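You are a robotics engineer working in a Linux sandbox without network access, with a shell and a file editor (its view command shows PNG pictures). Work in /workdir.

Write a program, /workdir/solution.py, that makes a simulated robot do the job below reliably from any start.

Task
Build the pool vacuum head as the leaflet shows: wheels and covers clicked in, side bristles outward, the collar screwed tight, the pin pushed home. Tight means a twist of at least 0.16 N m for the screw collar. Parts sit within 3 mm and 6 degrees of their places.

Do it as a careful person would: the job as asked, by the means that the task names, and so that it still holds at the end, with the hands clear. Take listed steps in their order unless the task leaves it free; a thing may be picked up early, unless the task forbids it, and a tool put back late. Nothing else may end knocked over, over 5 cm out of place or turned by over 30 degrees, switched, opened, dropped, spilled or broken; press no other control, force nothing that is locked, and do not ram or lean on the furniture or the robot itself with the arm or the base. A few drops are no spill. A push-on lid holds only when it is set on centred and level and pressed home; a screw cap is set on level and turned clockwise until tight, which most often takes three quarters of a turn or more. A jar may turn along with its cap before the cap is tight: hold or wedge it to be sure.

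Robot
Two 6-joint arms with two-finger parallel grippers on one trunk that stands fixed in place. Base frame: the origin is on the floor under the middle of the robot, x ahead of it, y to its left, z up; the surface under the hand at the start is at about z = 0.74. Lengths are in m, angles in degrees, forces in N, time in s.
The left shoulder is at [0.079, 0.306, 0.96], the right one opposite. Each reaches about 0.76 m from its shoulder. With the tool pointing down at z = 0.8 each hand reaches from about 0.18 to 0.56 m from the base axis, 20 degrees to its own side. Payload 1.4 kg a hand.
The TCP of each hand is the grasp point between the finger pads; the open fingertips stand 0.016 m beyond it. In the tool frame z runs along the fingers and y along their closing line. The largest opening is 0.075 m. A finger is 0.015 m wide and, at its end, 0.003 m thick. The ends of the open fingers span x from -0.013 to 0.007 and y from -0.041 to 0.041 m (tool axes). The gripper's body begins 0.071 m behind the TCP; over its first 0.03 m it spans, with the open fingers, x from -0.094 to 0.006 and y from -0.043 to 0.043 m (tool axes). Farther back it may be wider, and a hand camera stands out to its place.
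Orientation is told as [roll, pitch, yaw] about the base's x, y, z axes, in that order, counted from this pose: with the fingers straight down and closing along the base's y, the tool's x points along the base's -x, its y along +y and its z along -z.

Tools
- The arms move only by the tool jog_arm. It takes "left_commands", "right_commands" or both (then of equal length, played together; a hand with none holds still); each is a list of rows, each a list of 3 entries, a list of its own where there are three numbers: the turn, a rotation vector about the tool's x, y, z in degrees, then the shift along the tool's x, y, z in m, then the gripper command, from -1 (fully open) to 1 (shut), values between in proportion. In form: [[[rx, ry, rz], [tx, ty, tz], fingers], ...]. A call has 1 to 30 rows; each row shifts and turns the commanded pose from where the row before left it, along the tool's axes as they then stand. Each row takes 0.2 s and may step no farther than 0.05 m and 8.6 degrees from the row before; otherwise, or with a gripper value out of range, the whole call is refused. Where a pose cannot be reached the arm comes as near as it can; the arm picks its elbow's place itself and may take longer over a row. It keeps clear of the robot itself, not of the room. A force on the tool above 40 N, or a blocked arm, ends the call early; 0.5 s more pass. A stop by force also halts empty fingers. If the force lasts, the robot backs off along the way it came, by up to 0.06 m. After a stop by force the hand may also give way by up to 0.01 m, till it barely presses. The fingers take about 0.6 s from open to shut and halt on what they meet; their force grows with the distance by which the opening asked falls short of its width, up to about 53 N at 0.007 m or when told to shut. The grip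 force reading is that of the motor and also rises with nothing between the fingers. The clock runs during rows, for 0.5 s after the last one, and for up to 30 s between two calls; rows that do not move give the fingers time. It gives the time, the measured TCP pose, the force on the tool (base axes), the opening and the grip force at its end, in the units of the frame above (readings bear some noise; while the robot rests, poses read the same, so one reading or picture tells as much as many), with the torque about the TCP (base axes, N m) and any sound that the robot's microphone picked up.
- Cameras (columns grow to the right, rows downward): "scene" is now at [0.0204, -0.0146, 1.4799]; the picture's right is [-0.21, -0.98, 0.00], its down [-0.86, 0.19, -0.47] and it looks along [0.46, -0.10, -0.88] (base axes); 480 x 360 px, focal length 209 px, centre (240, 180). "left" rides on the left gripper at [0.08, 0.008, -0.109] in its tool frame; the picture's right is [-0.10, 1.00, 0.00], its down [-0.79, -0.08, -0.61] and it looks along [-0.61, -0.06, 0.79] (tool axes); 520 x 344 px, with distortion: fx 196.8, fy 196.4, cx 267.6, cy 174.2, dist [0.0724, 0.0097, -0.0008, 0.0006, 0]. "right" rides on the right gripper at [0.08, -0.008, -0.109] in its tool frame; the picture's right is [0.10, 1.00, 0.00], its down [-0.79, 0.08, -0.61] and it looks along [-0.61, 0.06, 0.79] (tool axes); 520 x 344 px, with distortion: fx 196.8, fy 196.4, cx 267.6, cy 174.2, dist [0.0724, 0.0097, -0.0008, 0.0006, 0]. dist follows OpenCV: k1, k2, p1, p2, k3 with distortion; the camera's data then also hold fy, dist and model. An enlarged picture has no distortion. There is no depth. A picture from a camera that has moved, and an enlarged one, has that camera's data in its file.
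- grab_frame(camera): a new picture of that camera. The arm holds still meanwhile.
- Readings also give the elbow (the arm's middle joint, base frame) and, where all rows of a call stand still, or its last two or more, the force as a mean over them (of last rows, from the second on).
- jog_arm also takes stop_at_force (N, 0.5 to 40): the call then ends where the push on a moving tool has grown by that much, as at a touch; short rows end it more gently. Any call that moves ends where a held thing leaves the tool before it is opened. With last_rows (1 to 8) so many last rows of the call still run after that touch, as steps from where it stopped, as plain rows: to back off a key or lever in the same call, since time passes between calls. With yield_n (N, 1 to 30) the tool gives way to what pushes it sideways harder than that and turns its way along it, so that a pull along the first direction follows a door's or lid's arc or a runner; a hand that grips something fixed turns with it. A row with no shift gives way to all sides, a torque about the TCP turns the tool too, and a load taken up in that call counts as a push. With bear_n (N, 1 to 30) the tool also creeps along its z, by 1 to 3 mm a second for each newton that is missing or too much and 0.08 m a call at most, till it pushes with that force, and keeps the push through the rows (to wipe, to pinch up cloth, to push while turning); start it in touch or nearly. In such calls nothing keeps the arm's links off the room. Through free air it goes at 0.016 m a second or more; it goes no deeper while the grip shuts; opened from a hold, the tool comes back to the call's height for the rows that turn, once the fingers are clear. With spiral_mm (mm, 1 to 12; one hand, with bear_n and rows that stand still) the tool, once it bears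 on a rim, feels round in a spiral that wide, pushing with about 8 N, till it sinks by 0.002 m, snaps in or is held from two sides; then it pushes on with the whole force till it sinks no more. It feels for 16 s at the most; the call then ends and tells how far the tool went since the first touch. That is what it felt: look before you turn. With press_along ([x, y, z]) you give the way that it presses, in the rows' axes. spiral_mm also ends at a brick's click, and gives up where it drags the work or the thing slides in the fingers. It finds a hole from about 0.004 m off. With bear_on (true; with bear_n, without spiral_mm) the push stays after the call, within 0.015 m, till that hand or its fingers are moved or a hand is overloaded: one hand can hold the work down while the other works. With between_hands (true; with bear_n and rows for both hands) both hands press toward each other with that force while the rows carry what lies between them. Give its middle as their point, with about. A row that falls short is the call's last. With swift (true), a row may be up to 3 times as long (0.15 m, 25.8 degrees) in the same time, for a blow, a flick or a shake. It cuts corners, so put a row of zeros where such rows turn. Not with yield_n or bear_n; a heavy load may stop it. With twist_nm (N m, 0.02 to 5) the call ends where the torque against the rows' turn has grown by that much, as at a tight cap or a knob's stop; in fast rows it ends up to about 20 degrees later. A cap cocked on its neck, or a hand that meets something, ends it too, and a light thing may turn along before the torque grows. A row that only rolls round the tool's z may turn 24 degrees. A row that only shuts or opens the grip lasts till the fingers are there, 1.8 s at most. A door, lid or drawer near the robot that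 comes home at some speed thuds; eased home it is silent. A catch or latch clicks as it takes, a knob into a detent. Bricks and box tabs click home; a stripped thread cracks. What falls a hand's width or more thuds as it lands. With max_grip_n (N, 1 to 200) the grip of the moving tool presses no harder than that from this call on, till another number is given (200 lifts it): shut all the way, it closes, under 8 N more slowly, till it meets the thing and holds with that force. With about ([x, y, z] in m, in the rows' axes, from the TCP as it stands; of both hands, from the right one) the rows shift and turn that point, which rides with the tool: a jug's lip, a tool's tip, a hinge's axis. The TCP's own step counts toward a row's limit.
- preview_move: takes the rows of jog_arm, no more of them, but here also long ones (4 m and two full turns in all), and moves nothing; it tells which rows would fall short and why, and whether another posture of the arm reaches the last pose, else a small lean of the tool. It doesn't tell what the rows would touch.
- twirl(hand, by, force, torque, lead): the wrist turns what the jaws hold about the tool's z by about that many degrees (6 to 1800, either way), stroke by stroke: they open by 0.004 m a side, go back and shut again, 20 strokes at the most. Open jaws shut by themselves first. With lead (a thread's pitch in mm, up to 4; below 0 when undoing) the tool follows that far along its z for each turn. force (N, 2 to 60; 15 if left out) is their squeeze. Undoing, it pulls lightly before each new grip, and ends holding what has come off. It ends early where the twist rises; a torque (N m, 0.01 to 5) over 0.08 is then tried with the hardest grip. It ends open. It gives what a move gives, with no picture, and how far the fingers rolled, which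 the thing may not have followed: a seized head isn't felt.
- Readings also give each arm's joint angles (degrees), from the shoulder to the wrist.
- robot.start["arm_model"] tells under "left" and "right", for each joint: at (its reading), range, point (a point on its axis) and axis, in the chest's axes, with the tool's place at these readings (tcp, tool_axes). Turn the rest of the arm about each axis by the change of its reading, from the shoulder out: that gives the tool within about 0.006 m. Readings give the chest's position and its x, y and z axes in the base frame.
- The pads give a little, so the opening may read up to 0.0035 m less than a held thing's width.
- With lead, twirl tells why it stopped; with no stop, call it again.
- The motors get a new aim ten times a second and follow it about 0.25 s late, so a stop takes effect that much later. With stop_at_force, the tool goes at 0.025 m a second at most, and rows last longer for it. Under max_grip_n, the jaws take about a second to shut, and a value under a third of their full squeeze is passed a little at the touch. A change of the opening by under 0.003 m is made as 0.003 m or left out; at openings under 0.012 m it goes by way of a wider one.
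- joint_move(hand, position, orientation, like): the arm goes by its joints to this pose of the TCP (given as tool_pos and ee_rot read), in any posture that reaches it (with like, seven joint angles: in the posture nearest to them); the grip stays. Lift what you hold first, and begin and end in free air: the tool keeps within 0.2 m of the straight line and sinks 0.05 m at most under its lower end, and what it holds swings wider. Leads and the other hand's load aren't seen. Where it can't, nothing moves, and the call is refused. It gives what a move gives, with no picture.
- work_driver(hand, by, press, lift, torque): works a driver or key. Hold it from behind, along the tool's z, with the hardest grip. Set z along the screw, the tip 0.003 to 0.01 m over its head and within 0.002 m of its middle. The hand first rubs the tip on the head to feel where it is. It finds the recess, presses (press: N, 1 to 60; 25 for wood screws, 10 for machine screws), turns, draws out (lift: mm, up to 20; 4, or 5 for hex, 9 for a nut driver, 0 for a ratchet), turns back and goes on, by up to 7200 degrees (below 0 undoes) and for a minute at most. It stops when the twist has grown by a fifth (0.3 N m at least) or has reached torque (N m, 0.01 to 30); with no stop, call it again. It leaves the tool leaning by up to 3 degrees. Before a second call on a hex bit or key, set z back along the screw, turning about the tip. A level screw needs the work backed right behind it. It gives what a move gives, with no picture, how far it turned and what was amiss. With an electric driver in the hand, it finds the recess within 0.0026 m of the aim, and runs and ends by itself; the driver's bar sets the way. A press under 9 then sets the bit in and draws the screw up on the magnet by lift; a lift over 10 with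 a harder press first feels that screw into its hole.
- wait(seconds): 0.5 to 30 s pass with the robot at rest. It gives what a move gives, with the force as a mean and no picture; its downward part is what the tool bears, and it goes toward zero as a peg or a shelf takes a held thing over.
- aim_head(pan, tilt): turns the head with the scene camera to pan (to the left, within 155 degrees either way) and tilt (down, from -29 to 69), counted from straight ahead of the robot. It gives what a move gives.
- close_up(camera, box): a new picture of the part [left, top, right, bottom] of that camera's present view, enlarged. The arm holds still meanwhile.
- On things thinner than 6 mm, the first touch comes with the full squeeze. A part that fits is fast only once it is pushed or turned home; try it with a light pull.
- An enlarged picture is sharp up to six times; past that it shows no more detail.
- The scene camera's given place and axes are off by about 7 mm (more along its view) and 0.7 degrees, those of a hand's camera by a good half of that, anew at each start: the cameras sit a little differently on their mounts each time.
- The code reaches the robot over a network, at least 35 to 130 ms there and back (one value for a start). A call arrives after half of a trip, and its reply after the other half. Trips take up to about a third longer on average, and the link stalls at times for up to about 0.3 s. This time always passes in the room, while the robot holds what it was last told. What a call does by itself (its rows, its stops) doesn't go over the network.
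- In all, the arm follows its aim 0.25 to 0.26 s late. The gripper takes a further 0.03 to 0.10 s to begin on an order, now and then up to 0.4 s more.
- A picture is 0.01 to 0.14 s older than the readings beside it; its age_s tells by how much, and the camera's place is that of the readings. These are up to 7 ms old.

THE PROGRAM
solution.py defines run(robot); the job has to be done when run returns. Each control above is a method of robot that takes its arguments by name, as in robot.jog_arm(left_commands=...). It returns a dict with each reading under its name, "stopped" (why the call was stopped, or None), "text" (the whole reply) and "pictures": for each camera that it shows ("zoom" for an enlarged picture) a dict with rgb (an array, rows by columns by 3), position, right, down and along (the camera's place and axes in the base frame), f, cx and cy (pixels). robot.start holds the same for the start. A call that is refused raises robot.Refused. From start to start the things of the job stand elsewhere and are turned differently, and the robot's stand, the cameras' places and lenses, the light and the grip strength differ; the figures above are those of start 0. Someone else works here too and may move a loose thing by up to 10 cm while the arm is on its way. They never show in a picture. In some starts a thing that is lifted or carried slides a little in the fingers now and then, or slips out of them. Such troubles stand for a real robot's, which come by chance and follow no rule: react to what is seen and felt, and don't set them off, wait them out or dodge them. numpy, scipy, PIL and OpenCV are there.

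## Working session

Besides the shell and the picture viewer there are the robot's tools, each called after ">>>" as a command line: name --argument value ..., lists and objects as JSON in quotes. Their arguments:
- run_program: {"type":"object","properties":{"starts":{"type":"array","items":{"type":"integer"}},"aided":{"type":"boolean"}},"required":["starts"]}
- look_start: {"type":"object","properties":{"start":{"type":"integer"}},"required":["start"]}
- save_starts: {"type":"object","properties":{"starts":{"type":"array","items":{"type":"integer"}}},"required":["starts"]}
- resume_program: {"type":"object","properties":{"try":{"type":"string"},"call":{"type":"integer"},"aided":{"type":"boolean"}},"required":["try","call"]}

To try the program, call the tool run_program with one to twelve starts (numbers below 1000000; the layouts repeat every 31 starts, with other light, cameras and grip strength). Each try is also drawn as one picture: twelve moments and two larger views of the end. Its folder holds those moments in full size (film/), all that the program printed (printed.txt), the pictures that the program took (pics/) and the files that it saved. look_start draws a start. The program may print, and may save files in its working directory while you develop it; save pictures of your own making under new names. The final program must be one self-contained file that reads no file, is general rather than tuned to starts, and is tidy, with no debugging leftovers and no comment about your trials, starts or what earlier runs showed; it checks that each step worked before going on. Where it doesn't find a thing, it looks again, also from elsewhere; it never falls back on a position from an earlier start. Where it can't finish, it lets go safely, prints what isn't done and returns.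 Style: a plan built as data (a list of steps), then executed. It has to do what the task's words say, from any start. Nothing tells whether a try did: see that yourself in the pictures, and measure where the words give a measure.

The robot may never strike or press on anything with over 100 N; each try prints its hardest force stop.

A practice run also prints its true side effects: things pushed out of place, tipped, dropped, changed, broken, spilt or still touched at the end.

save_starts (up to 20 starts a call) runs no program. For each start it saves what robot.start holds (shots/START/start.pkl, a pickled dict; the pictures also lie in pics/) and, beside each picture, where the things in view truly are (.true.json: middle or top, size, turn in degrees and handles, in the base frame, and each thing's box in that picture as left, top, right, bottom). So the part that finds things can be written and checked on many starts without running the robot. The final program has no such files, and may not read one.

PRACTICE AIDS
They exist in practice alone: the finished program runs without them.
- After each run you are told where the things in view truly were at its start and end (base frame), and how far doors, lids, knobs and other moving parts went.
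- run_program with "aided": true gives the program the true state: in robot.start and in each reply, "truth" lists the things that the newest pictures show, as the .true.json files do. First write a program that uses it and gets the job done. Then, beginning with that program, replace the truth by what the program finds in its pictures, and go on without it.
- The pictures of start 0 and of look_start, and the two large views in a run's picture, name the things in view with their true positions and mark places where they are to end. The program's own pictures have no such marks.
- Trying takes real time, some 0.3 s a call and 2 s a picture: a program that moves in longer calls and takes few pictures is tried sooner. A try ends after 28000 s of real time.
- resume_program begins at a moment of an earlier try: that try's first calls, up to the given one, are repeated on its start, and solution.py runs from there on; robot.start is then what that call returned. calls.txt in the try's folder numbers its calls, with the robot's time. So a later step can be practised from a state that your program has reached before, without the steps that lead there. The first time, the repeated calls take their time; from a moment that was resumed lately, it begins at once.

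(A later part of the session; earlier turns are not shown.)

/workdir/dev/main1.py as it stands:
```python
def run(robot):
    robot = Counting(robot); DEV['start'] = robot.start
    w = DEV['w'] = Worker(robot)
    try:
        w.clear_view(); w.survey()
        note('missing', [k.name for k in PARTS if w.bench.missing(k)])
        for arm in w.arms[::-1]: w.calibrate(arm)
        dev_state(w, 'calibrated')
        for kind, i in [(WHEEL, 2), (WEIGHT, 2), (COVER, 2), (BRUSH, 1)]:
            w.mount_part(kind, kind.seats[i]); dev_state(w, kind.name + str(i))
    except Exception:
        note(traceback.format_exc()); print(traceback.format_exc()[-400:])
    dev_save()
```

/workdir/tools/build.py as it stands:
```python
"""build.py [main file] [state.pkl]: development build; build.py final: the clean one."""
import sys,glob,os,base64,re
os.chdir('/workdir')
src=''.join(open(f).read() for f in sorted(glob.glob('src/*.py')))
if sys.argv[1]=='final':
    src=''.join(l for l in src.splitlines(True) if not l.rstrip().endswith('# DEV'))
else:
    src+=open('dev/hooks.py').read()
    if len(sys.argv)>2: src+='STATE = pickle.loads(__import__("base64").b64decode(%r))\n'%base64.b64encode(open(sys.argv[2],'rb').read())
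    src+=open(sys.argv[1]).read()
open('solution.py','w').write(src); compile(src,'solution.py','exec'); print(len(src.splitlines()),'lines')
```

```bash
cd /workdir; ls; wc -l src/*.py dev/hooks.py dev/main1.py tools/build.py; ls runs
```

```text
dev
pics
runs
shots
solution.py
src
start0
tmp
tools
  184 src/a_geometry.py
  270 src/b_models.py
  270 src/c_vision.py
  289 src/d_arm.py
  167 src/e_bench.py
  203 src/f_plan.py
  265 src/g_job.py
   50 dev/hooks.py
   13 dev/main1.py
   11 tools/build.py
 1722 total
002_start0
003_start0
004_start13
005_start1
005_start5
005_start6
005_start8
006_start13
006_start2
006_start3
007_start12
007_start2
008_start13
008_start2
008_start5
009_start31
009_start33
009_start34
009_start35
009_start37
009_start38
009_start40
009_start41
009_start43
009_start45
009_start47
009_start49
```

```bash
cd /workdir; cat src/a_geometry.py src/b_models.py
```

```text
from dataclasses import dataclass, replace
from functools import lru_cache

import cv2
import numpy as np
from scipy.optimize import least_squares
from scipy.spatial import ConvexHull
from scipy.spatial.transform import Rotation

MM = 1e-3
DEG = np.pi / 180
TABLE = 0.74
UP = np.array([0.0, 0.0, 1.0])
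DOWN = np.diag([-1.0, 1.0, -1.0])


# ---------------------------------------------------------------- geometry

def rot(v):
    """The rotation matrix of a rotation vector."""
    a = np.sqrt(v[0] ** 2 + v[1] ** 2 + v[2] ** 2) + 1e-12
    K = np.array([[0, -v[2], v[1]], [v[2], 0, -v[0]], [-v[1], v[0], 0]]) / a
    return np.eye(3) + np.sin(a) * K + (1 - np.cos(a)) * K @ K


def rx(a):
    return rot((a, 0, 0))


def ry(a):
    return rot((0, a, 0))


def rz(a):
    return rot((0, 0, a))


def rotvec(R):
    return Rotation.from_matrix(R).as_rotvec()


def angle(R):
    return np.arccos(np.clip((np.trace(R) - 1) / 2, -1, 1))


def turn_onto(a, b):
    """The least rotation that takes direction a to direction b."""
    v = np.cross(a, b)
    return rot(unit(v) * np.arctan2(norm(v), np.dot(a, b)))


def norm(v):
    return float(np.linalg.norm(v))


def unit(v):
    return np.asarray(v) / (norm(v) + 1e-12)


def pose(p=(0, 0, 0), R=None):
    T = np.eye(4)
    T[:3, 3] = p
    if R is not None:
        T[:3, :3] = R
    return T


def inv(T):
    return pose(-T[:3, :3].T @ T[:3, 3], T[:3, :3].T)


def shifted(T, d):
    return pose(T[:3, 3] + d, T[:3, :3])


def turned(T, R):
    """The pose T turned about its own origin by R, given in the outer frame."""
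    return pose(T[:3, 3], R @ T[:3, :3])


def apply(T, P):
    return P @ T[:3, :3].T + T[:3, 3]


def offset(A, B):
    """Shift and turn, in the outer frame, that take pose A to pose B."""
    return np.r_[B[:3, 3] - A[:3, 3], rotvec(B[:3, :3] @ A[:3, :3].T)]


def moved(T, x):
    return pose(T[:3, 3] + x[:3], rot(x[3:]) @ T[:3, :3])


def circle(n, start=0.0):
    a = (np.arange(n) + start) * 2 * np.pi / n
    return np.c_[np.cos(a), np.sin(a)]


def grid(*axes):
    return np.stack(np.meshgrid(*axes, indexing='ij'), -1).reshape(-1, len(axes))


AXES = {'z': np.eye(3), 'x': np.eye(3)[[2, 0, 1]], 'y': np.eye(3)[[1, 2, 0]]}


class Shape:
    """Convex solids, which hide what is behind them, and the edges that a picture shows. Built in mm."""

    def __init__(self):
        self.corners, self.planes, self.lines, self.rims, self.barrels = [], [], [], [], []

    def solid(self, points):
        points = np.array(points, float) * MM
        planes = ConvexHull(points).equations
        self.corners.append(points)
        self.planes.append(planes[np.unique(planes.round(6), axis=0, return_index=True)[1]].astype(np.float32))

    def path(self, points):
        points = np.array(points, float) * MM
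        self.lines += zip(points, points[1:])

    def loop(self, points):
        self.path([*points, points[0]])

    def prism(self, outline, axis, lo, hi, edges=True):
        a, b = (np.array([[u, v, w] for u, v in outline], float) @ AXES[axis].T for w in (lo, hi))
        self.solid(np.r_[a, b])
        if edges:
            self.loop(a)
            self.loop(b)
            self.lines += zip(a * MM, b * MM)

    def box(self, x, y, z, edges=True):
        self.prism([(x[0], y[0]), (x[1], y[0]), (x[1], y[1]), (x[0], y[1])], 'z', *z, edges)

    def rim(self, r, height, axis='z', at=(0, 0)):
        self.rims.append((AXES[axis], np.array([*at, height]) * MM, r * MM))

    def drum(self, r, lo, hi, axis='z', at=(0, 0), rims=(0, 1), bore=0):
        """A cylinder, or a tube where a bore is given."""
        ring = circle(16)
        if bore:
            for a, b in zip(ring, np.roll(ring, 1, 0)):
                self.prism(np.array([a * r, b * r, b * bore * 1.02, a * bore * 1.02]) + at, axis, lo, hi, False)
        else:
            self.prism(ring * r + at, axis, lo, hi, False)
        for i in rims:
            self.rim(r, (lo, hi)[i], axis, at)
        self.barrels.append((AXES[axis], np.array(at) * MM, r * MM, lo * MM, hi * MM))

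    def samples(self, eye, gap):
        """Points on the edges and on the outlines of round sides as seen from eye, and their tangents."""
        lines, points, tangents = list(self.lines), [], []
        for A, at, r, lo, hi in self.barrels:
            e = (eye @ A)[:2] - at
            for side in (-1, 1):
                a = np.arctan2(e[1], e[0]) + side * np.arccos(r / max(norm(e), r * 1.001))
                c = at + r * np.array([np.cos(a), np.sin(a)])
                lines.append((A @ [*c, lo], A @ [*c, hi]))
        a, b = np.array(lines).transpose(1, 0, 2)
        length = np.linalg.norm(b - a, axis=1)
        n = np.floor(length / gap + 0.37).astype(int)
        i = np.repeat(np.arange(len(n)), n)
        t = (np.arange(n.sum()) - np.repeat(np.cumsum(n) - n, n) + 0.5) / n[i]
        points.append(a[i] + t[:, None] * (b - a)[i])
        tangents.append((b - a)[i] / length[i, None])
        for A, centre, r in self.rims:
            c = circle(max(6, int(2 * np.pi * r / gap)), 0.3)
            points.append((centre + r * c @ np.eye(3)[:2]) @ A.T)
            tangents.append(c @ [[0, 1, 0], [-1, 0, 0]] @ A.T)
        return np.vstack(points), np.vstack(tangents)

    def hides(self, P, eye, grow=-0.12 * MM):
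        """Which of the points P a solid, grown by so much, hides from eye."""
        if not len(P) or not self.planes:
            return np.zeros(len(P), bool)
        E = np.vstack(self.planes) - np.float32([0, 0, 0, grow])
        first = np.cumsum([0] + [len(e) for e in self.planes[:-1]])
        a = E[:, :3] @ P.T.astype(np.float32) + E[:, 3:]
        b = (E[:, :3] @ eye.astype(np.float32) + E[:, 3])[:, None]
        t = a / np.where(a == b, np.float32(1e-9), a - b)
        enter = np.maximum.reduceat(np.where(a > 0, np.where(b > 0, 9, t), 0), first)
        leave = np.minimum.reduceat(np.where(b > 0, t, 1), first)
        return (enter < leave).any(0)


# ---------------------------------------------------------------- the things, in mm

PLATE = 16 * MM
SIGNS = (-1, 1)
CORNERS = [(1, 1), (1, -1), (-1, 1), (-1, -1)]


def oblong(x, y, half_x, half_y, z):
    return [(x + a * half_x, y + b * half_y, z) for a, b in ((-1, -1), (1, -1), (1, 1), (-1, 1))]


def wall(shape, axis, inner, side, span, thick, high, bevel):
    """A wall along an axis, from `inner` outward to that side, with a lead-in on its inner top edge."""
    outer = inner + side * thick
    section = [(inner, 0), (outer, 0), (outer, high), (inner + side * bevel, high), (inner, high - 1.5 * bevel)]
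    shape.prism(section if axis == 'x' else [(v, u) for u, v in section], axis, *span)


def plate_shape():
    s = Shape()
    s.loop(oblong(0, 0, 75, 180, 0))
    s.box((-75, 75), (-180, 180), (-5.6, 0), False)
    for a, b in CORNERS:
        s.loop(oblong(36 * a, 134 * b, 21.5, 8.5, 0))
    return s


def deck_shape():
    s = plate_shape()
    s.loop(oblong(0, 0, 75, 180, -5.6))
    for a, b in CORNERS:
        x, slot, frame = 36 * a, 134 * b, 77 * b
        for c in SIGNS:
            wall(s, 'x', slot + 17.2 * c, c, (x - 8.05, x + 8.05), 4.25, 10.6, 1.6)
            for d in SIGNS:
                wall(s, 'y', x + 3.8 * d, d, (slot + 8.9 * c, slot + 17.4 * c), 4.25, 10.6, 1.6)
            wall(s, 'x', frame + 27.4 * c, c, (x - 18.7, x + 18.7), 3.3, 5, 1.3)
            wall(s, 'y', x + 15.4 * c, c, (frame - 27.4, frame + 27.4), 3.3, 5, 1.3)
    for c in SIGNS:
        s.box((-22, 22), (169 * c - 1.95, 169 * c + 1.95), (0, 17.2))
        s.box((54 + 11.67 * c, 54 + 14.17 * c), (-12.3, 12.3), (0, 15.6))
        s.rim(4.4, 5.9 * c, 'y', (34.2, 54))
    s.box((43.2, 64.8), (-5.9, 5.9), (0, 43.85))
    s.box((48.4, 59.6), (18.7, 22.25), (0, 39.65))
    s.drum(21.85, 0, 16, rims=(0,))
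    s.drum(22.1, 16, 29.7, rims=(1,))
    s.drum(21.85, 29.7, 32.6, rims=(1,))
    s.drum(16.45, 32.6, 45.5)
    s.prism(circle(16) * 15.3, 'z', 45.5, 47.1, False)
    s.rim(15.3, 47.1)
    s.rim(13.3, 47.1)
    return s


def wheel_shape():
    s = Shape()
    s.drum(20, -5.85, 5.85, 'y')
    s.prism(circle(16) * 18.8, 'y', -7.06, 7.06, False)
    s.drum(3.5, -17.4, 17.4, 'y')
    for c in SIGNS:
        s.rim(15.9, 7.06 * c, 'y')
        s.rim(18.8, 7.06 * c, 'y')
    return s


def block_shape(x, y, z):
    s = Shape()
    s.box((-x, x), (-y, y), (-z, z))
    return s


def weight_shape():
    s = block_shape(14.8, 26.8, 8.45)
    for c in SIGNS:
        s.path([(4.8 * c, -10, 8.45), (4.8 * c, 10, 8.45)])
    return s


def brush_shape():
    s = block_shape(28.5, 8.33, 11.84)
    s.box((-25.55, 25.55), (8.33, 21.2), (-8.5, 1.5))
    return s


def ring_shape():
    s = Shape()
    s.drum(21.5, -1.8, 1.8, bore=16.93)
    for c in SIGNS:
        s.rim(16.93, 1.8 * c)
    return s


def swivel_shape():
    s = Shape()
    s.drum(21.3, -29, -27)
    s.drum(19.2, -27, 27, rims=(0,))
    s.prism(circle(16) * 18.3, 'z', 27, 29, False)
    s.rim(18.3, 29)
    s.rim(15.9, 29)
    return s


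def collar_shape():
    s = Shape()
    s.drum(27.5, -11.9, 11.9)
    s.rim(19.9, 11.9)
    return s


def fork_shape():
    s = Shape()
    s.drum(14, -8.5, 62)
    s.rim(11.3, 62)
    s.box((-10.8, 10.8), (-12.3, 12.3), (-16.7, -8.5))
    for c in SIGNS:
        s.box((-10.8, 10.8), (6.5 * c, 12.3 * c), (-62, -16.7))
        s.rim(4.35, 12.3 * c, 'y', (-27.7, 0))
    return s


def pin_shape():
    s = block_shape(7.6, 9.5, 7.6)
    s.drum(3.9, 9.5, 38, 'y', rims=(0,))
    s.rim(2.4, 39.5, 'y')
    return s


def stand_shape():
    s = Shape()
    s.box((-27, 27), (-27, 27), (0, 3))
    s.box((-30, 30), (-9, 9), (3, 14))
    return s


def tray_shape():
    s = Shape()
    s.box((-135, 135), (-26, 26), (0, 3))
    for x in (-100, -33, 33, 100):
        s.box((x - 19, x + 19), (-11, 11), (3, 9))
    return s


def finger_shape(opening):
    """The fingers in the tool frame: their solids, and their outline as the hand's camera sees it."""
    s = Shape()
    knuckle = [(8.2, 0, -12.3), (8.2, 7.4, -12.3), (-29, 0, -12.3), (-29, 4, -12.3)]
    for c in SIGNS:
        def placed(points):
            return [(x, c * (opening / MM / 2 + thick), z) for x, thick, z in points]
        s.solid(placed([(7, 0, 16), (7.8, 2.6, 15.7), (-3.5, 0, 16), (-3.5, 2.6, 15.7), *knuckle]))
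        s.solid(placed([(8.5, 22, -47.6), (8.5, 1, -66), (8.5, 22, -66), (-60, 2, -47), (-60, 12, -66), *knuckle]))
        s.path(placed([(-45.4, 2.1, -30), (-16.1, 0.1, 1.7), (-3.45, 0.1, 15.9), (7, 0.1, 16), (7.8, 2.58, 15.7),
                       (8.2, 7.42, -12.3), (8.5, 22, -47.6)]))
    return s


def hand_shape(opening):
    s = finger_shape(opening)
    s.box((-94, 8), (-47, 47), (-135, -66), False)
    return s


def spins(axis, degrees):
    return [rot(np.eye(3)['xyz'.index(axis)] * a * DEG) for a in degrees]


def seat(x, y, z, yaw=0):
    return pose(np.array([x, y, z]) * MM, rz(yaw * DEG))


@dataclass
class Pinch:
    """A way to hold a part: the fingertips' place and the tool's axes in the part's frame."""
    tool: np.ndarray
    width: float
    cost: float
    fits: bool


def pinches(at, width, headings, leans=range(-30, 51, 10), cost=0.0, fits=True, frame=np.eye(3)):
    """Holds from above at that point, closing along the y of each heading; `fits` if they serve at the seat."""
    return [Pinch(pose(np.array(at) * MM, frame @ rz(h * DEG) @ ry(-a * DEG) @ DOWN) @ pose(-FINGERTIPS),
                  width * MM, cost, fits) for h in headings for a in leans]


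@dataclass(eq=False)
class Kind:
    name: str
    shape: Shape
    tone: str
    period: int                                         # yaw after which it looks the same; 0 if round
    plain: float                                        # the rating at which a picture plainly shows it
    pinches: list = ()
    seats: list = ()                                    # its places in the deck's frame
    gates: tuple = ()                                   # mm before the seat at which it must be lined up
    push: float = 0                                     # N that take it home
    squeeze: float = 50
    same: list = (np.eye(3),)                           # turns that leave it as it is
    either: list = None                                 # those of them that the hand may have at the seat
    rests: list = (np.eye(3),)                          # the ways it can lie
    inward: tuple = (0, 0, -1)
    steady: int = 1                                     # how many of them it may be set down in
    floor: float = 0.0                                  # the height of what it lies on at first
    short: float = 0                                    # mm before the seat at which it is let go
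    weight: float = 0.2
    aim: float = 1.5                                    # mm by which the fingers may miss their place on it
    zoom: float = 2.2

    @property
    def nose(self):
        """How far, in mm, its leading end is from its origin."""
        return (np.vstack(self.shape.corners) @ self.inward).max() / MM

    def top(self, T):
        return apply(T, np.vstack(self.shape.corners))[:, 2].max()

    def lying(self, R, x, y, floor=None):
        floor = self.floor if floor is None else floor
        return pose((x, y, TABLE + floor - (np.vstack(self.shape.corners) @ R[2]).min()), R)

    def settled(self, T):
        """The pose T, tilted to the nearest of the ways to lie."""
        up = T[2, :3]
        rests = [S @ R[2] for R in self.rests for S in self.same]
        return turned(T, turn_onto(T[:3, :3] @ max(rests, key=lambda rest: rest @ up), UP))

    def like(self, T, other):
        """Of the poses that look the same as T, the one turned most like the other."""
        twins = HALF if self.period == 180 and len(self.same) == 1 else self.same
        return pose(T[:3, 3], min((T[:3, :3] @ S for S in twins), key=lambda R: angle(R.T @ other[:3, :3])))

    def guesses(self, x, y, step=15):
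        return [self.lying(rz(a * DEG) @ R, x, y) for i, R in enumerate(self.rests)
                for a in range(0, 360 if i else max(1, self.period), step)]


FINGERTIPS = np.array([1.5, 0, 11]) * MM
ROUND, HALF = spins('z', range(0, 360, 15)), spins('z', (0, 180))

DECK = Kind('deck', deck_shape(), 'blue', 360, 1.3, floor=PLATE - 5.6 * MM)
DECK_PLATE = plate_shape()
TRAY = Kind('tray', tray_shape(), 'card', 180, 1.3)
STAND = Kind('stand', stand_shape(), 'card', 180, 1.1)
WHEEL = Kind('wheel', wheel_shape(), 'white', 180, 0.95,
             pinches((0, 0, 15), 14.1, [0]) + pinches((0, 0, 0), 40, [90], range(-90, 91, 10), 1, False),
             [seat(36 * a, 134 * b, 4.3) for a, b in CORNERS], gates=(26.5, 10), push=25,
             same=[S @ H for S in spins('y', range(0, 360, 15)) for H in HALF], either=HALF,
             rests=[np.eye(3), rx(56 * DEG)])
WEIGHT = Kind('weight', weight_shape(), 'grey', 180, 1.35,
              pinches((0, 0, 5.5), 29.6, [90]) + pinches((0, 0, 5.5), 53.6, [0], cost=1),
              [seat(36 * a, 77 * b, 8.45) for a, b in CORNERS], gates=(5,), push=6, weight=1.5, same=HALF)
COVER = Kind('cover', block_shape(18.4, 30.5, 7.5), 'yellow', 180, 1.5,
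             pinches((0, 0, 3.5), 36.8, [90]) + pinches((0, 0, 3.5), 61, [0], cost=1.5),
             [seat(36 * a, 77 * b, 12.5) for a, b in CORNERS], gates=(12,), push=25, squeeze=30, same=HALF)
BRUSH = Kind('brush', brush_shape(), 'dark', 360, 1.45,
             pinches((0, 0, 4), 57, [90, 270]) + pinches((0, 0, 9.5), 16.7, [0, 180], cost=0.7),
             [seat(0, 169, 11.84), seat(0, -169, 11.84, 180)], gates=(17.2,), push=25)
RING = Kind('ring', ring_shape(), 'red', 0, 1.4, pinches((0, 0, 2.5), 43, [0], range(-10, 21, 10)),
            [seat(0, 0, 34.4)], gates=(14.5,), squeeze=10, same=ROUND, short=3.5, aim=0.8, floor=14 * MM)
SWIVEL = Kind('swivel', swivel_shape(), 'white', 0, 0.95, pinches((0, 0, 12), 38.4, [0]),
              [seat(0, 0, 65.2)], gates=(11,), push=6, squeeze=30, same=ROUND)
COLLAR = Kind('collar', collar_shape(), 'dark', 0, 1.45, pinches((0, 0, 2), 55, [0], [0]),
              [seat(0, 0, 29.3)], gates=(77, 56, 12), push=6, squeeze=30, same=ROUND)
FORK = Kind('fork', fork_shape(), 'white', 180, 0.85, pinches((0, 0, 30), 28, range(0, 360, 15)),
            [seat(54, 0, 62)], gates=(44,), push=8, zoom=1.7)
PIN = Kind('pin', pin_shape(), 'orange', 360, 1.4, pinches((0, -2, 2), 15.2, [90, 270], range(-50, 51, 10)),
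           [seat(54, -21.8, 34.2)], gates=(30,), push=20, inward=(0, 1, 0))
PARTS = [WHEEL, WEIGHT, COVER, BRUSH, RING, SWIVEL, COLLAR, FORK, PIN]
```

```bash
cd /workdir; cat src/c_vision.py
```

```text
# ---------------------------------------------------------------- pictures

def ramp(v, lo, hi):
    return np.clip((v - lo) / (hi - lo), 0, 1)


def given_pose(shot):
    axes = np.array([shot['right'], shot['down'], shot['along']]).T
    return pose(shot['position'], Rotation.from_matrix(axes).as_matrix())


class Picture:
    """A picture without distortion, taken from pose T, of things about `distance` away."""

    def __init__(self, shot, T, distance):
        self.rgb, self.f, self.T, self.distance = shot['rgb'], shot['f'], T, distance
        self.centre = np.array([shot['cx'], shot['cy']]) - 0.5
        self.size = np.array(self.rgb.shape[1::-1])
        self.image = cv2.GaussianBlur(np.sqrt(self.rgb.astype(np.float32) + 4) * 16, (0, 0), 0.7)
        self.maps = {}

    def pixels(self, C):
        return C[..., :2] / np.maximum(C[..., 2:], 1e-3) * self.f + self.centre

    def project(self, P):
        return self.pixels(apply(inv(self.T), P))

    def rays(self, u):
        return np.concatenate([(u - self.centre) / self.f, np.ones_like(u[..., :1])], -1) @ self.T[:3, :3].T

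    def on_plane(self, u, point, normal=UP):
        rays = self.rays(u)
        return self.T[:3, 3] + rays * (np.dot(point - self.T[:3, 3], normal) / (rays @ normal))[..., None]

    def ground(self, z):
        """For every pixel, the point at that height which it shows; far away where it looks over it."""
        rays = self.rays(np.dstack(np.meshgrid(*(np.arange(n, dtype=float) for n in self.size))))
        return self.T[:3, 3] + rays * ((z - self.T[2, 3]) / np.minimum(rays[..., 2:], -0.01))

    def scale(self, point):
        """Pixels to the metre at that point."""
        return self.f / max(0.08, self.T[:3, 2] @ (point - self.T[:3, 3]))

    def grain(self):
        """Two maps that tell the direction of edges: cosine and sine of twice its angle, faded where there is none."""
        if 'grain' not in self.maps:
            soft = cv2.GaussianBlur(self.image, (0, 0), 0.9)
            gx, gy = cv2.Sobel(soft, -1, 1, 0) / 8, cv2.Sobel(soft, -1, 0, 1) / 8
            xx, yy, xy = (gx * gx).sum(2), (gy * gy).sum(2), (gx * gy).sum(2)
            self.maps['grain'] = (xx - yy) / (xx + yy + 30), 2 * xy / (xx + yy + 30)
        return self.maps['grain']

    def tone(self, name):
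        """How well each pixel has the named colour (0 to 1), taking the table around it as a neutral grey."""
        if name not in self.maps:
            if 'relative' not in self.maps:
                small = cv2.resize(self.rgb, None, fx=0.125, fy=0.125, interpolation=cv2.INTER_AREA)
                plain = (np.ptp(small, axis=2) < 0.22 * small.max(2)) & (small.max(2) > 70)
                small[~plain] = np.median(small[plain], 0) if plain.any() else 150
                ground = cv2.medianBlur(small, min(99, int(0.008 * self.f / self.distance) * 2 + 1))
                ground = cv2.resize(cv2.blur(ground.astype(np.float32), (3, 3)), tuple(self.size))
                r, g, b = cv2.split(np.log((self.image / 16) ** 2 + 6) - np.log(ground + 10))
                self.maps['relative'] = g, r - g, g - b
            self.maps[name] = TONES[name](*self.maps['relative']).astype(np.float32)
        return self.maps[name]

    def cover(self, shape, T):
        """The pixels that the shape's solids cover."""
        mask = np.zeros(self.rgb.shape[:2], np.uint8)
        for corners in shape.corners:
            u = np.clip(self.project(apply(T, corners)), -4000, 4000)
            cv2.fillConvexPoly(mask, cv2.convexHull(np.round(u * 16).astype(np.int32)), 1, shift=4)
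        return mask


def neutral(red, yellow):
    return ramp(np.hypot(red, yellow), 0.35, 0.2)


TONES = {
    'blue': lambda light, red, yellow: ramp(-red - yellow, 0.35, 0.7),
    'yellow': lambda light, red, yellow: ramp(yellow - red, 0.3, 0.55) * ramp(red, 0.6, 0.45),
    'orange': lambda light, red, yellow: ramp(red, 0.38, 0.55) * ramp(yellow - 0.5 * red, -0.1, 0.1),
    'red': lambda light, red, yellow: ramp(red, 0.5, 0.8) * ramp(yellow - 0.5 * red, 0.1, -0.1),
    'card': lambda light, red, yellow: ramp(red + yellow, 0.3, 0.5) * ramp(red, 0.6, 0.45) * ramp(yellow, 1.0, 0.8),
    'white': lambda light, red, yellow: ramp(light, 0.03, 0.25) * neutral(red, yellow),
    'grey': lambda light, red, yellow: ramp(-red - yellow, 0.025, 0.065) * neutral(red, yellow) * ramp(light, -1.4, -1),
    'dark': lambda light, red, yellow: ramp(-light - 2 * yellow, 0.3, 0.7) * ramp(red, 0.5, 0.3),
}


def visible(shape, T, pic, others=(), gap=5):
    """Edge points of the shape at T that the picture shows, gap pixels apart: points, pixels and normals there."""
    eye, M = apply(inv(T), pic.T[:3, 3]), inv(pic.T) @ T
    P, tangent = shape.samples(eye, gap / pic.scale(T[:3, 3]))
    C = apply(M, P)
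    u = pic.pixels(C)
    i = np.flatnonzero((C[:, 2] > 0.02) & (u > 3).all(1) & (u < pic.size - 4).all(1))
    for other, at in others:
        i = i[~other.hides(apply(inv(at) @ T, P[i]), apply(inv(at), pic.T[:3, 3]), 0.6 * MM)]
    i = i[~shape.hides(P[i], eye)]
    t = (pic.pixels(C[i] + 1e-4 * tangent[i] @ M[:3, :3].T) - u[i]) * C[i, 2:] / (1e-4 * pic.f)
    length = np.linalg.norm(t, axis=1)
    keep = length > 0.2
    return P[i[keep]], u[i[keep]], t[keep, ::-1] * [-1, 1] / length[keep, None]


def read(image, u):
    return image[tuple(np.clip(np.round(u).astype(int), 0, np.array(image.shape[1::-1]) - 1).T[::-1])]


def window_sum(image, u, weights, reach):
    """For every shift within reach, the weighted sum of the image at the shifted pixels u."""
    if not len(u):
        return np.zeros((2 * reach + 1, 2 * reach + 1), np.float32)
    u = np.round(u).astype(int)
    lo, hi = u.min(0), u.max(0) + 1
    kernel = np.zeros((hi - lo)[::-1], np.float32)
    np.add.at(kernel, tuple((u - lo).T[::-1]), weights)
    patch = cv2.warpAffine(image, np.float32([[1, 0, reach - lo[0]], [0, 1, reach - lo[1]]]),
                           tuple(hi - lo + 2 * reach), flags=cv2.INTER_NEAREST)
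    return cv2.matchTemplate(patch, kernel, cv2.TM_CCORR)


def likeness(shape, tone, T, pic, others=(), reach=0):
    """For every shift within reach: how well the shape's edges, and the colour step at its outline, suit the picture."""
    _, u, n = visible(shape, T, pic, others, 3)
    if len(u) < 8:
        return np.zeros((2, 2 * reach + 1, 2 * reach + 1))
    cos, sin = pic.grain()
    edges = (window_sum(cos, u, n[:, 0] ** 2 - n[:, 1] ** 2, reach) + window_sum(sin, u, 2 * n[:, 0] * n[:, 1], reach))
    mask = pic.cover(shape, T)
    inward = read(mask, u + 2 * n).astype(np.float32) - read(mask, u - 2 * n)
    colour = window_sum(pic.tone(tone), np.r_[u + 2 * n, u - 2 * n], np.r_[inward, -inward], reach)
    return np.array([edges / len(u), colour / max(8, abs(inward).sum())])


def search(shape, tone, guesses, pic, others, reach, normal=UP):
    """Slides each guessed pose by up to reach (m) in the plane of that normal; gives (score, pose), best first."""
    found = []
    for T in guesses:
        pixels = int(np.ceil(reach * pic.scale(T[:3, 3])))
        fall = np.linspace(-1, 1, 2 * pixels + 1) ** 2
        score = likeness(shape, tone, T, pic, others, pixels).sum(0) - 0.04 * (fall + fall[:, None])
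        shift = np.array(np.unravel_index(score.argmax(), score.shape)[::-1]) - pixels
        seen = visible(shape, T, pic, (), 12)[0]
        middle = apply(T, seen.mean(0)) if len(seen) else T[:3, 3]
        found.append((score.max(), shifted(T, pic.on_plane(pic.project(middle) + shift, middle, normal) - middle)))
    return sorted(found, key=lambda f: -f[0])


def edge_marks(image, u, n, reach):
    """The strongest steps of colour along the normals n: their offsets in pixels and their strengths."""
    along = np.arange(-reach - 2, reach + 3, dtype=np.float32)
    steps = []
    for side in (-1.5, 0, 1.5):
        xy = ((u + side * n[:, ::-1] * [1, -1])[:, None] + along[:, None] * n[:, None]).astype(np.float32)
        v = cv2.remap(image, xy, None, cv2.INTER_LINEAR, borderMode=cv2.BORDER_REPLICATE).reshape(*xy.shape[:2], -1)
        steps.append((v[:, 2:] - v[:, :-2]) / 2)
    m = np.linalg.norm(sum(steps) / 3, axis=2) - 0.5 * np.linalg.norm(steps[0] - steps[2], axis=2)
    a, b, c = m[:, :-2], m[:, 1:-1], m[:, 2:]
    peak = np.where((b > a) & (b >= c) & (b > 1.6), b, 0)
    place = along[2:-2] + np.clip(0.5 * (a - c) / np.minimum(a - 2 * b + c, -1e-6), -0.5, 0.5)
    best = np.argsort(-peak * np.exp(-0.5 * (along[2:-2] / reach) ** 2), axis=1)[:, :4]
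    return np.take_along_axis(place, best, 1), np.take_along_axis(peak, best, 1)


def choose_marks(residual, strength, sigma):
    """For each edge point the mark that suits it best: its residual and its weight."""
    weight = strength / (strength + 5) * np.exp(-0.5 * (residual / sigma) ** 2)
    best = weight.argmax(1)[:, None]
    return np.take_along_axis(residual, best, 1)[:, 0], np.take_along_axis(weight, best, 1)[:, 0]


def slopes(pic, T, P, n):
    """The pixels of the shape's points P, and how a shift and a turn of the shape move them along their normals."""
    arms = P @ T[:3, :3].T
    C = apply(inv(pic.T), arms + T[:3, 3])
    g = np.c_[n, -(n * C[:, :2]).sum(1) / C[:, 2]] * (pic.f / C[:, 2:]) @ pic.T[:3, :3].T
    return pic.pixels(C), np.c_[g, np.cross(arms, g)]


def belief(shift, turn, R=np.eye(3)):
    """The information matrix of a pose that is known to so many mm and degrees along and about the axes R."""
    A = np.kron(np.eye(2), R)
    return A @ np.diag(np.r_[np.ones(3) * shift * MM, np.ones(3) * turn * DEG] ** -2) @ A.T


def fit(shape, T, pics, info, others=(), reaches=(3, 1.2, 0.5), prior=None, tone=None):
    """Moves the shape till its edges lie on those of the pictures, or of a tone in them, which are sought within
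    the reaches (mm) in turn. Gives the pose, how well it fits (0 to 1) and its information matrix."""
    prior = T if prior is None else prior
    H, quality = info, 0.0
    for reach in reaches:
        marks = []
        for pic in pics:
            P, u, n = visible(shape, T, pic, others)
            pixels = max(2, round(reach * MM * pic.scale(T[:3, 3])))
            if len(P):
                image = pic.tone(tone) * 80 if tone else pic.image
                marks.append((pic, P, u, n, pixels, *edge_marks(image, u, n, pixels)))
        for share in np.geomspace(0.6, 0.25, 5) if marks else ():
            H, b, weights = info.copy(), info @ offset(T, prior), []
            for pic, P, u, n, pixels, place, strength in marks:
                now, J = slopes(pic, T, P, n)
                sigma = max(0.7, share * pixels)
                residual, weight = choose_marks(place - ((now - u) * n).sum(1)[:, None], strength, sigma)
                k = weight / (2 * sigma) ** 2
                H += (J.T * k) @ J
                b += J.T @ (k * residual)
                weights.append(weight)
            T = moved(T, np.linalg.solve(H, b))
            quality = np.concatenate(weights).sum() / max(30, sum(map(len, weights)))
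    return T, quality, H


def blobs(pic, kind, free, count):
    """The pixels in the free part of the picture at which patches of the kind's tone stand out most."""
    size = (0.05 if kind is DECK else 0.008) * pic.f / pic.distance
    tone = pic.tone(kind.tone) + (0.7 * pic.tone('dark') if kind.tone == 'white' else 0)
    tone = cv2.medianBlur(tone, 5)
    if kind is not DECK:
        tone = cv2.morphologyEx(tone, cv2.MORPH_TOPHAT, np.ones((int(9 * size),) * 2))
    tone = cv2.GaussianBlur(tone * free, (0, 0), size)
    rows, columns = np.nonzero((tone > 0.1) & (tone == cv2.dilate(tone, np.ones((int(size * 2) * 2 + 1,) * 2))))
    peaks = []
    for u in np.c_[columns, rows][np.argsort(-tone[rows, columns])].astype(float):
        if len(peaks) < count and all(norm(u - other) > 2.5 * size for other in peaks):
            peaks.append(u)
    return peaks


def rating(kind, T, quality, pic, others):
    """How plainly the picture shows the thing at T: by the fit, the edges, the outline's colour and the inside's."""
    edges, outline = likeness(kind.shape, kind.tone, T, pic, others).ravel()
    inside = pic.cover(kind.shape, T)
    return float(quality + edges + 0.5 * outline + 0.5 * cv2.mean(pic.tone(kind.tone), inside)[0])


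def match(kind, guesses, pic, others, reach, tries=3):
    """The best poses of a thing that lies within reach of one of the guesses: (rating, pose), best first."""
    found = []
    for _, T in search(kind.shape, kind.tone, guesses, pic, others, reach)[:tries]:
        T, quality, _ = fit(kind.shape, T, [pic], belief((6, 6, 2), (1, 1, 10)), others, (5, 3, 2))
        found.append((rating(kind, T, quality, pic, others), T))
    return sorted(found, key=lambda f: -f[0])


def share_seen(shape, T, pic, others):
    """The share of the shape's edges that neither other things nor the picture's border cut off."""
    eye = apply(inv(T), pic.T[:3, 3])
    points = shape.samples(eye, 4 / pic.scale(T[:3, 3]))[0]
    return len(visible(shape, T, pic, others, 4)[0]) / max(1, (~shape.hides(points, eye)).sum())


def mosaic(robot):
    """The scene camera's view of the table, enlarged piece by piece and matched in brightness."""
    robot.aim_head(pan=0, tilt=60)
    whole = robot.grab_frame(camera='scene')['pictures']['scene']['rgb'].astype(np.float32)
    height, width = whole.shape[0] // 4, whole.shape[1] // 4
    shots, tiles = [], []
    for top, left in grid(np.arange(2) * height + whole.shape[0] * 5 // 18, np.arange(4) * width).tolist():
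        shots.append(robot.close_up(camera='scene', box=[left, top, left + width, top + height])['pictures']['zoom'])
        small = cv2.resize(shots[-1]['rgb'], (width, height), interpolation=cv2.INTER_AREA)
        gain = np.median((whole[top:top + height, left:left + width] + 5) / (small + 5.0), (0, 1))
        tiles.append(np.clip(shots[-1]['rgb'] * gain, 0, 255).astype(np.uint8))
    shot = dict(shots[0], rgb=np.vstack([np.hstack(tiles[:4]), np.hstack(tiles[4:])]))
    return Picture(shot, given_pose(shot), (shot['position'][2] - TABLE) * 1.15)
```

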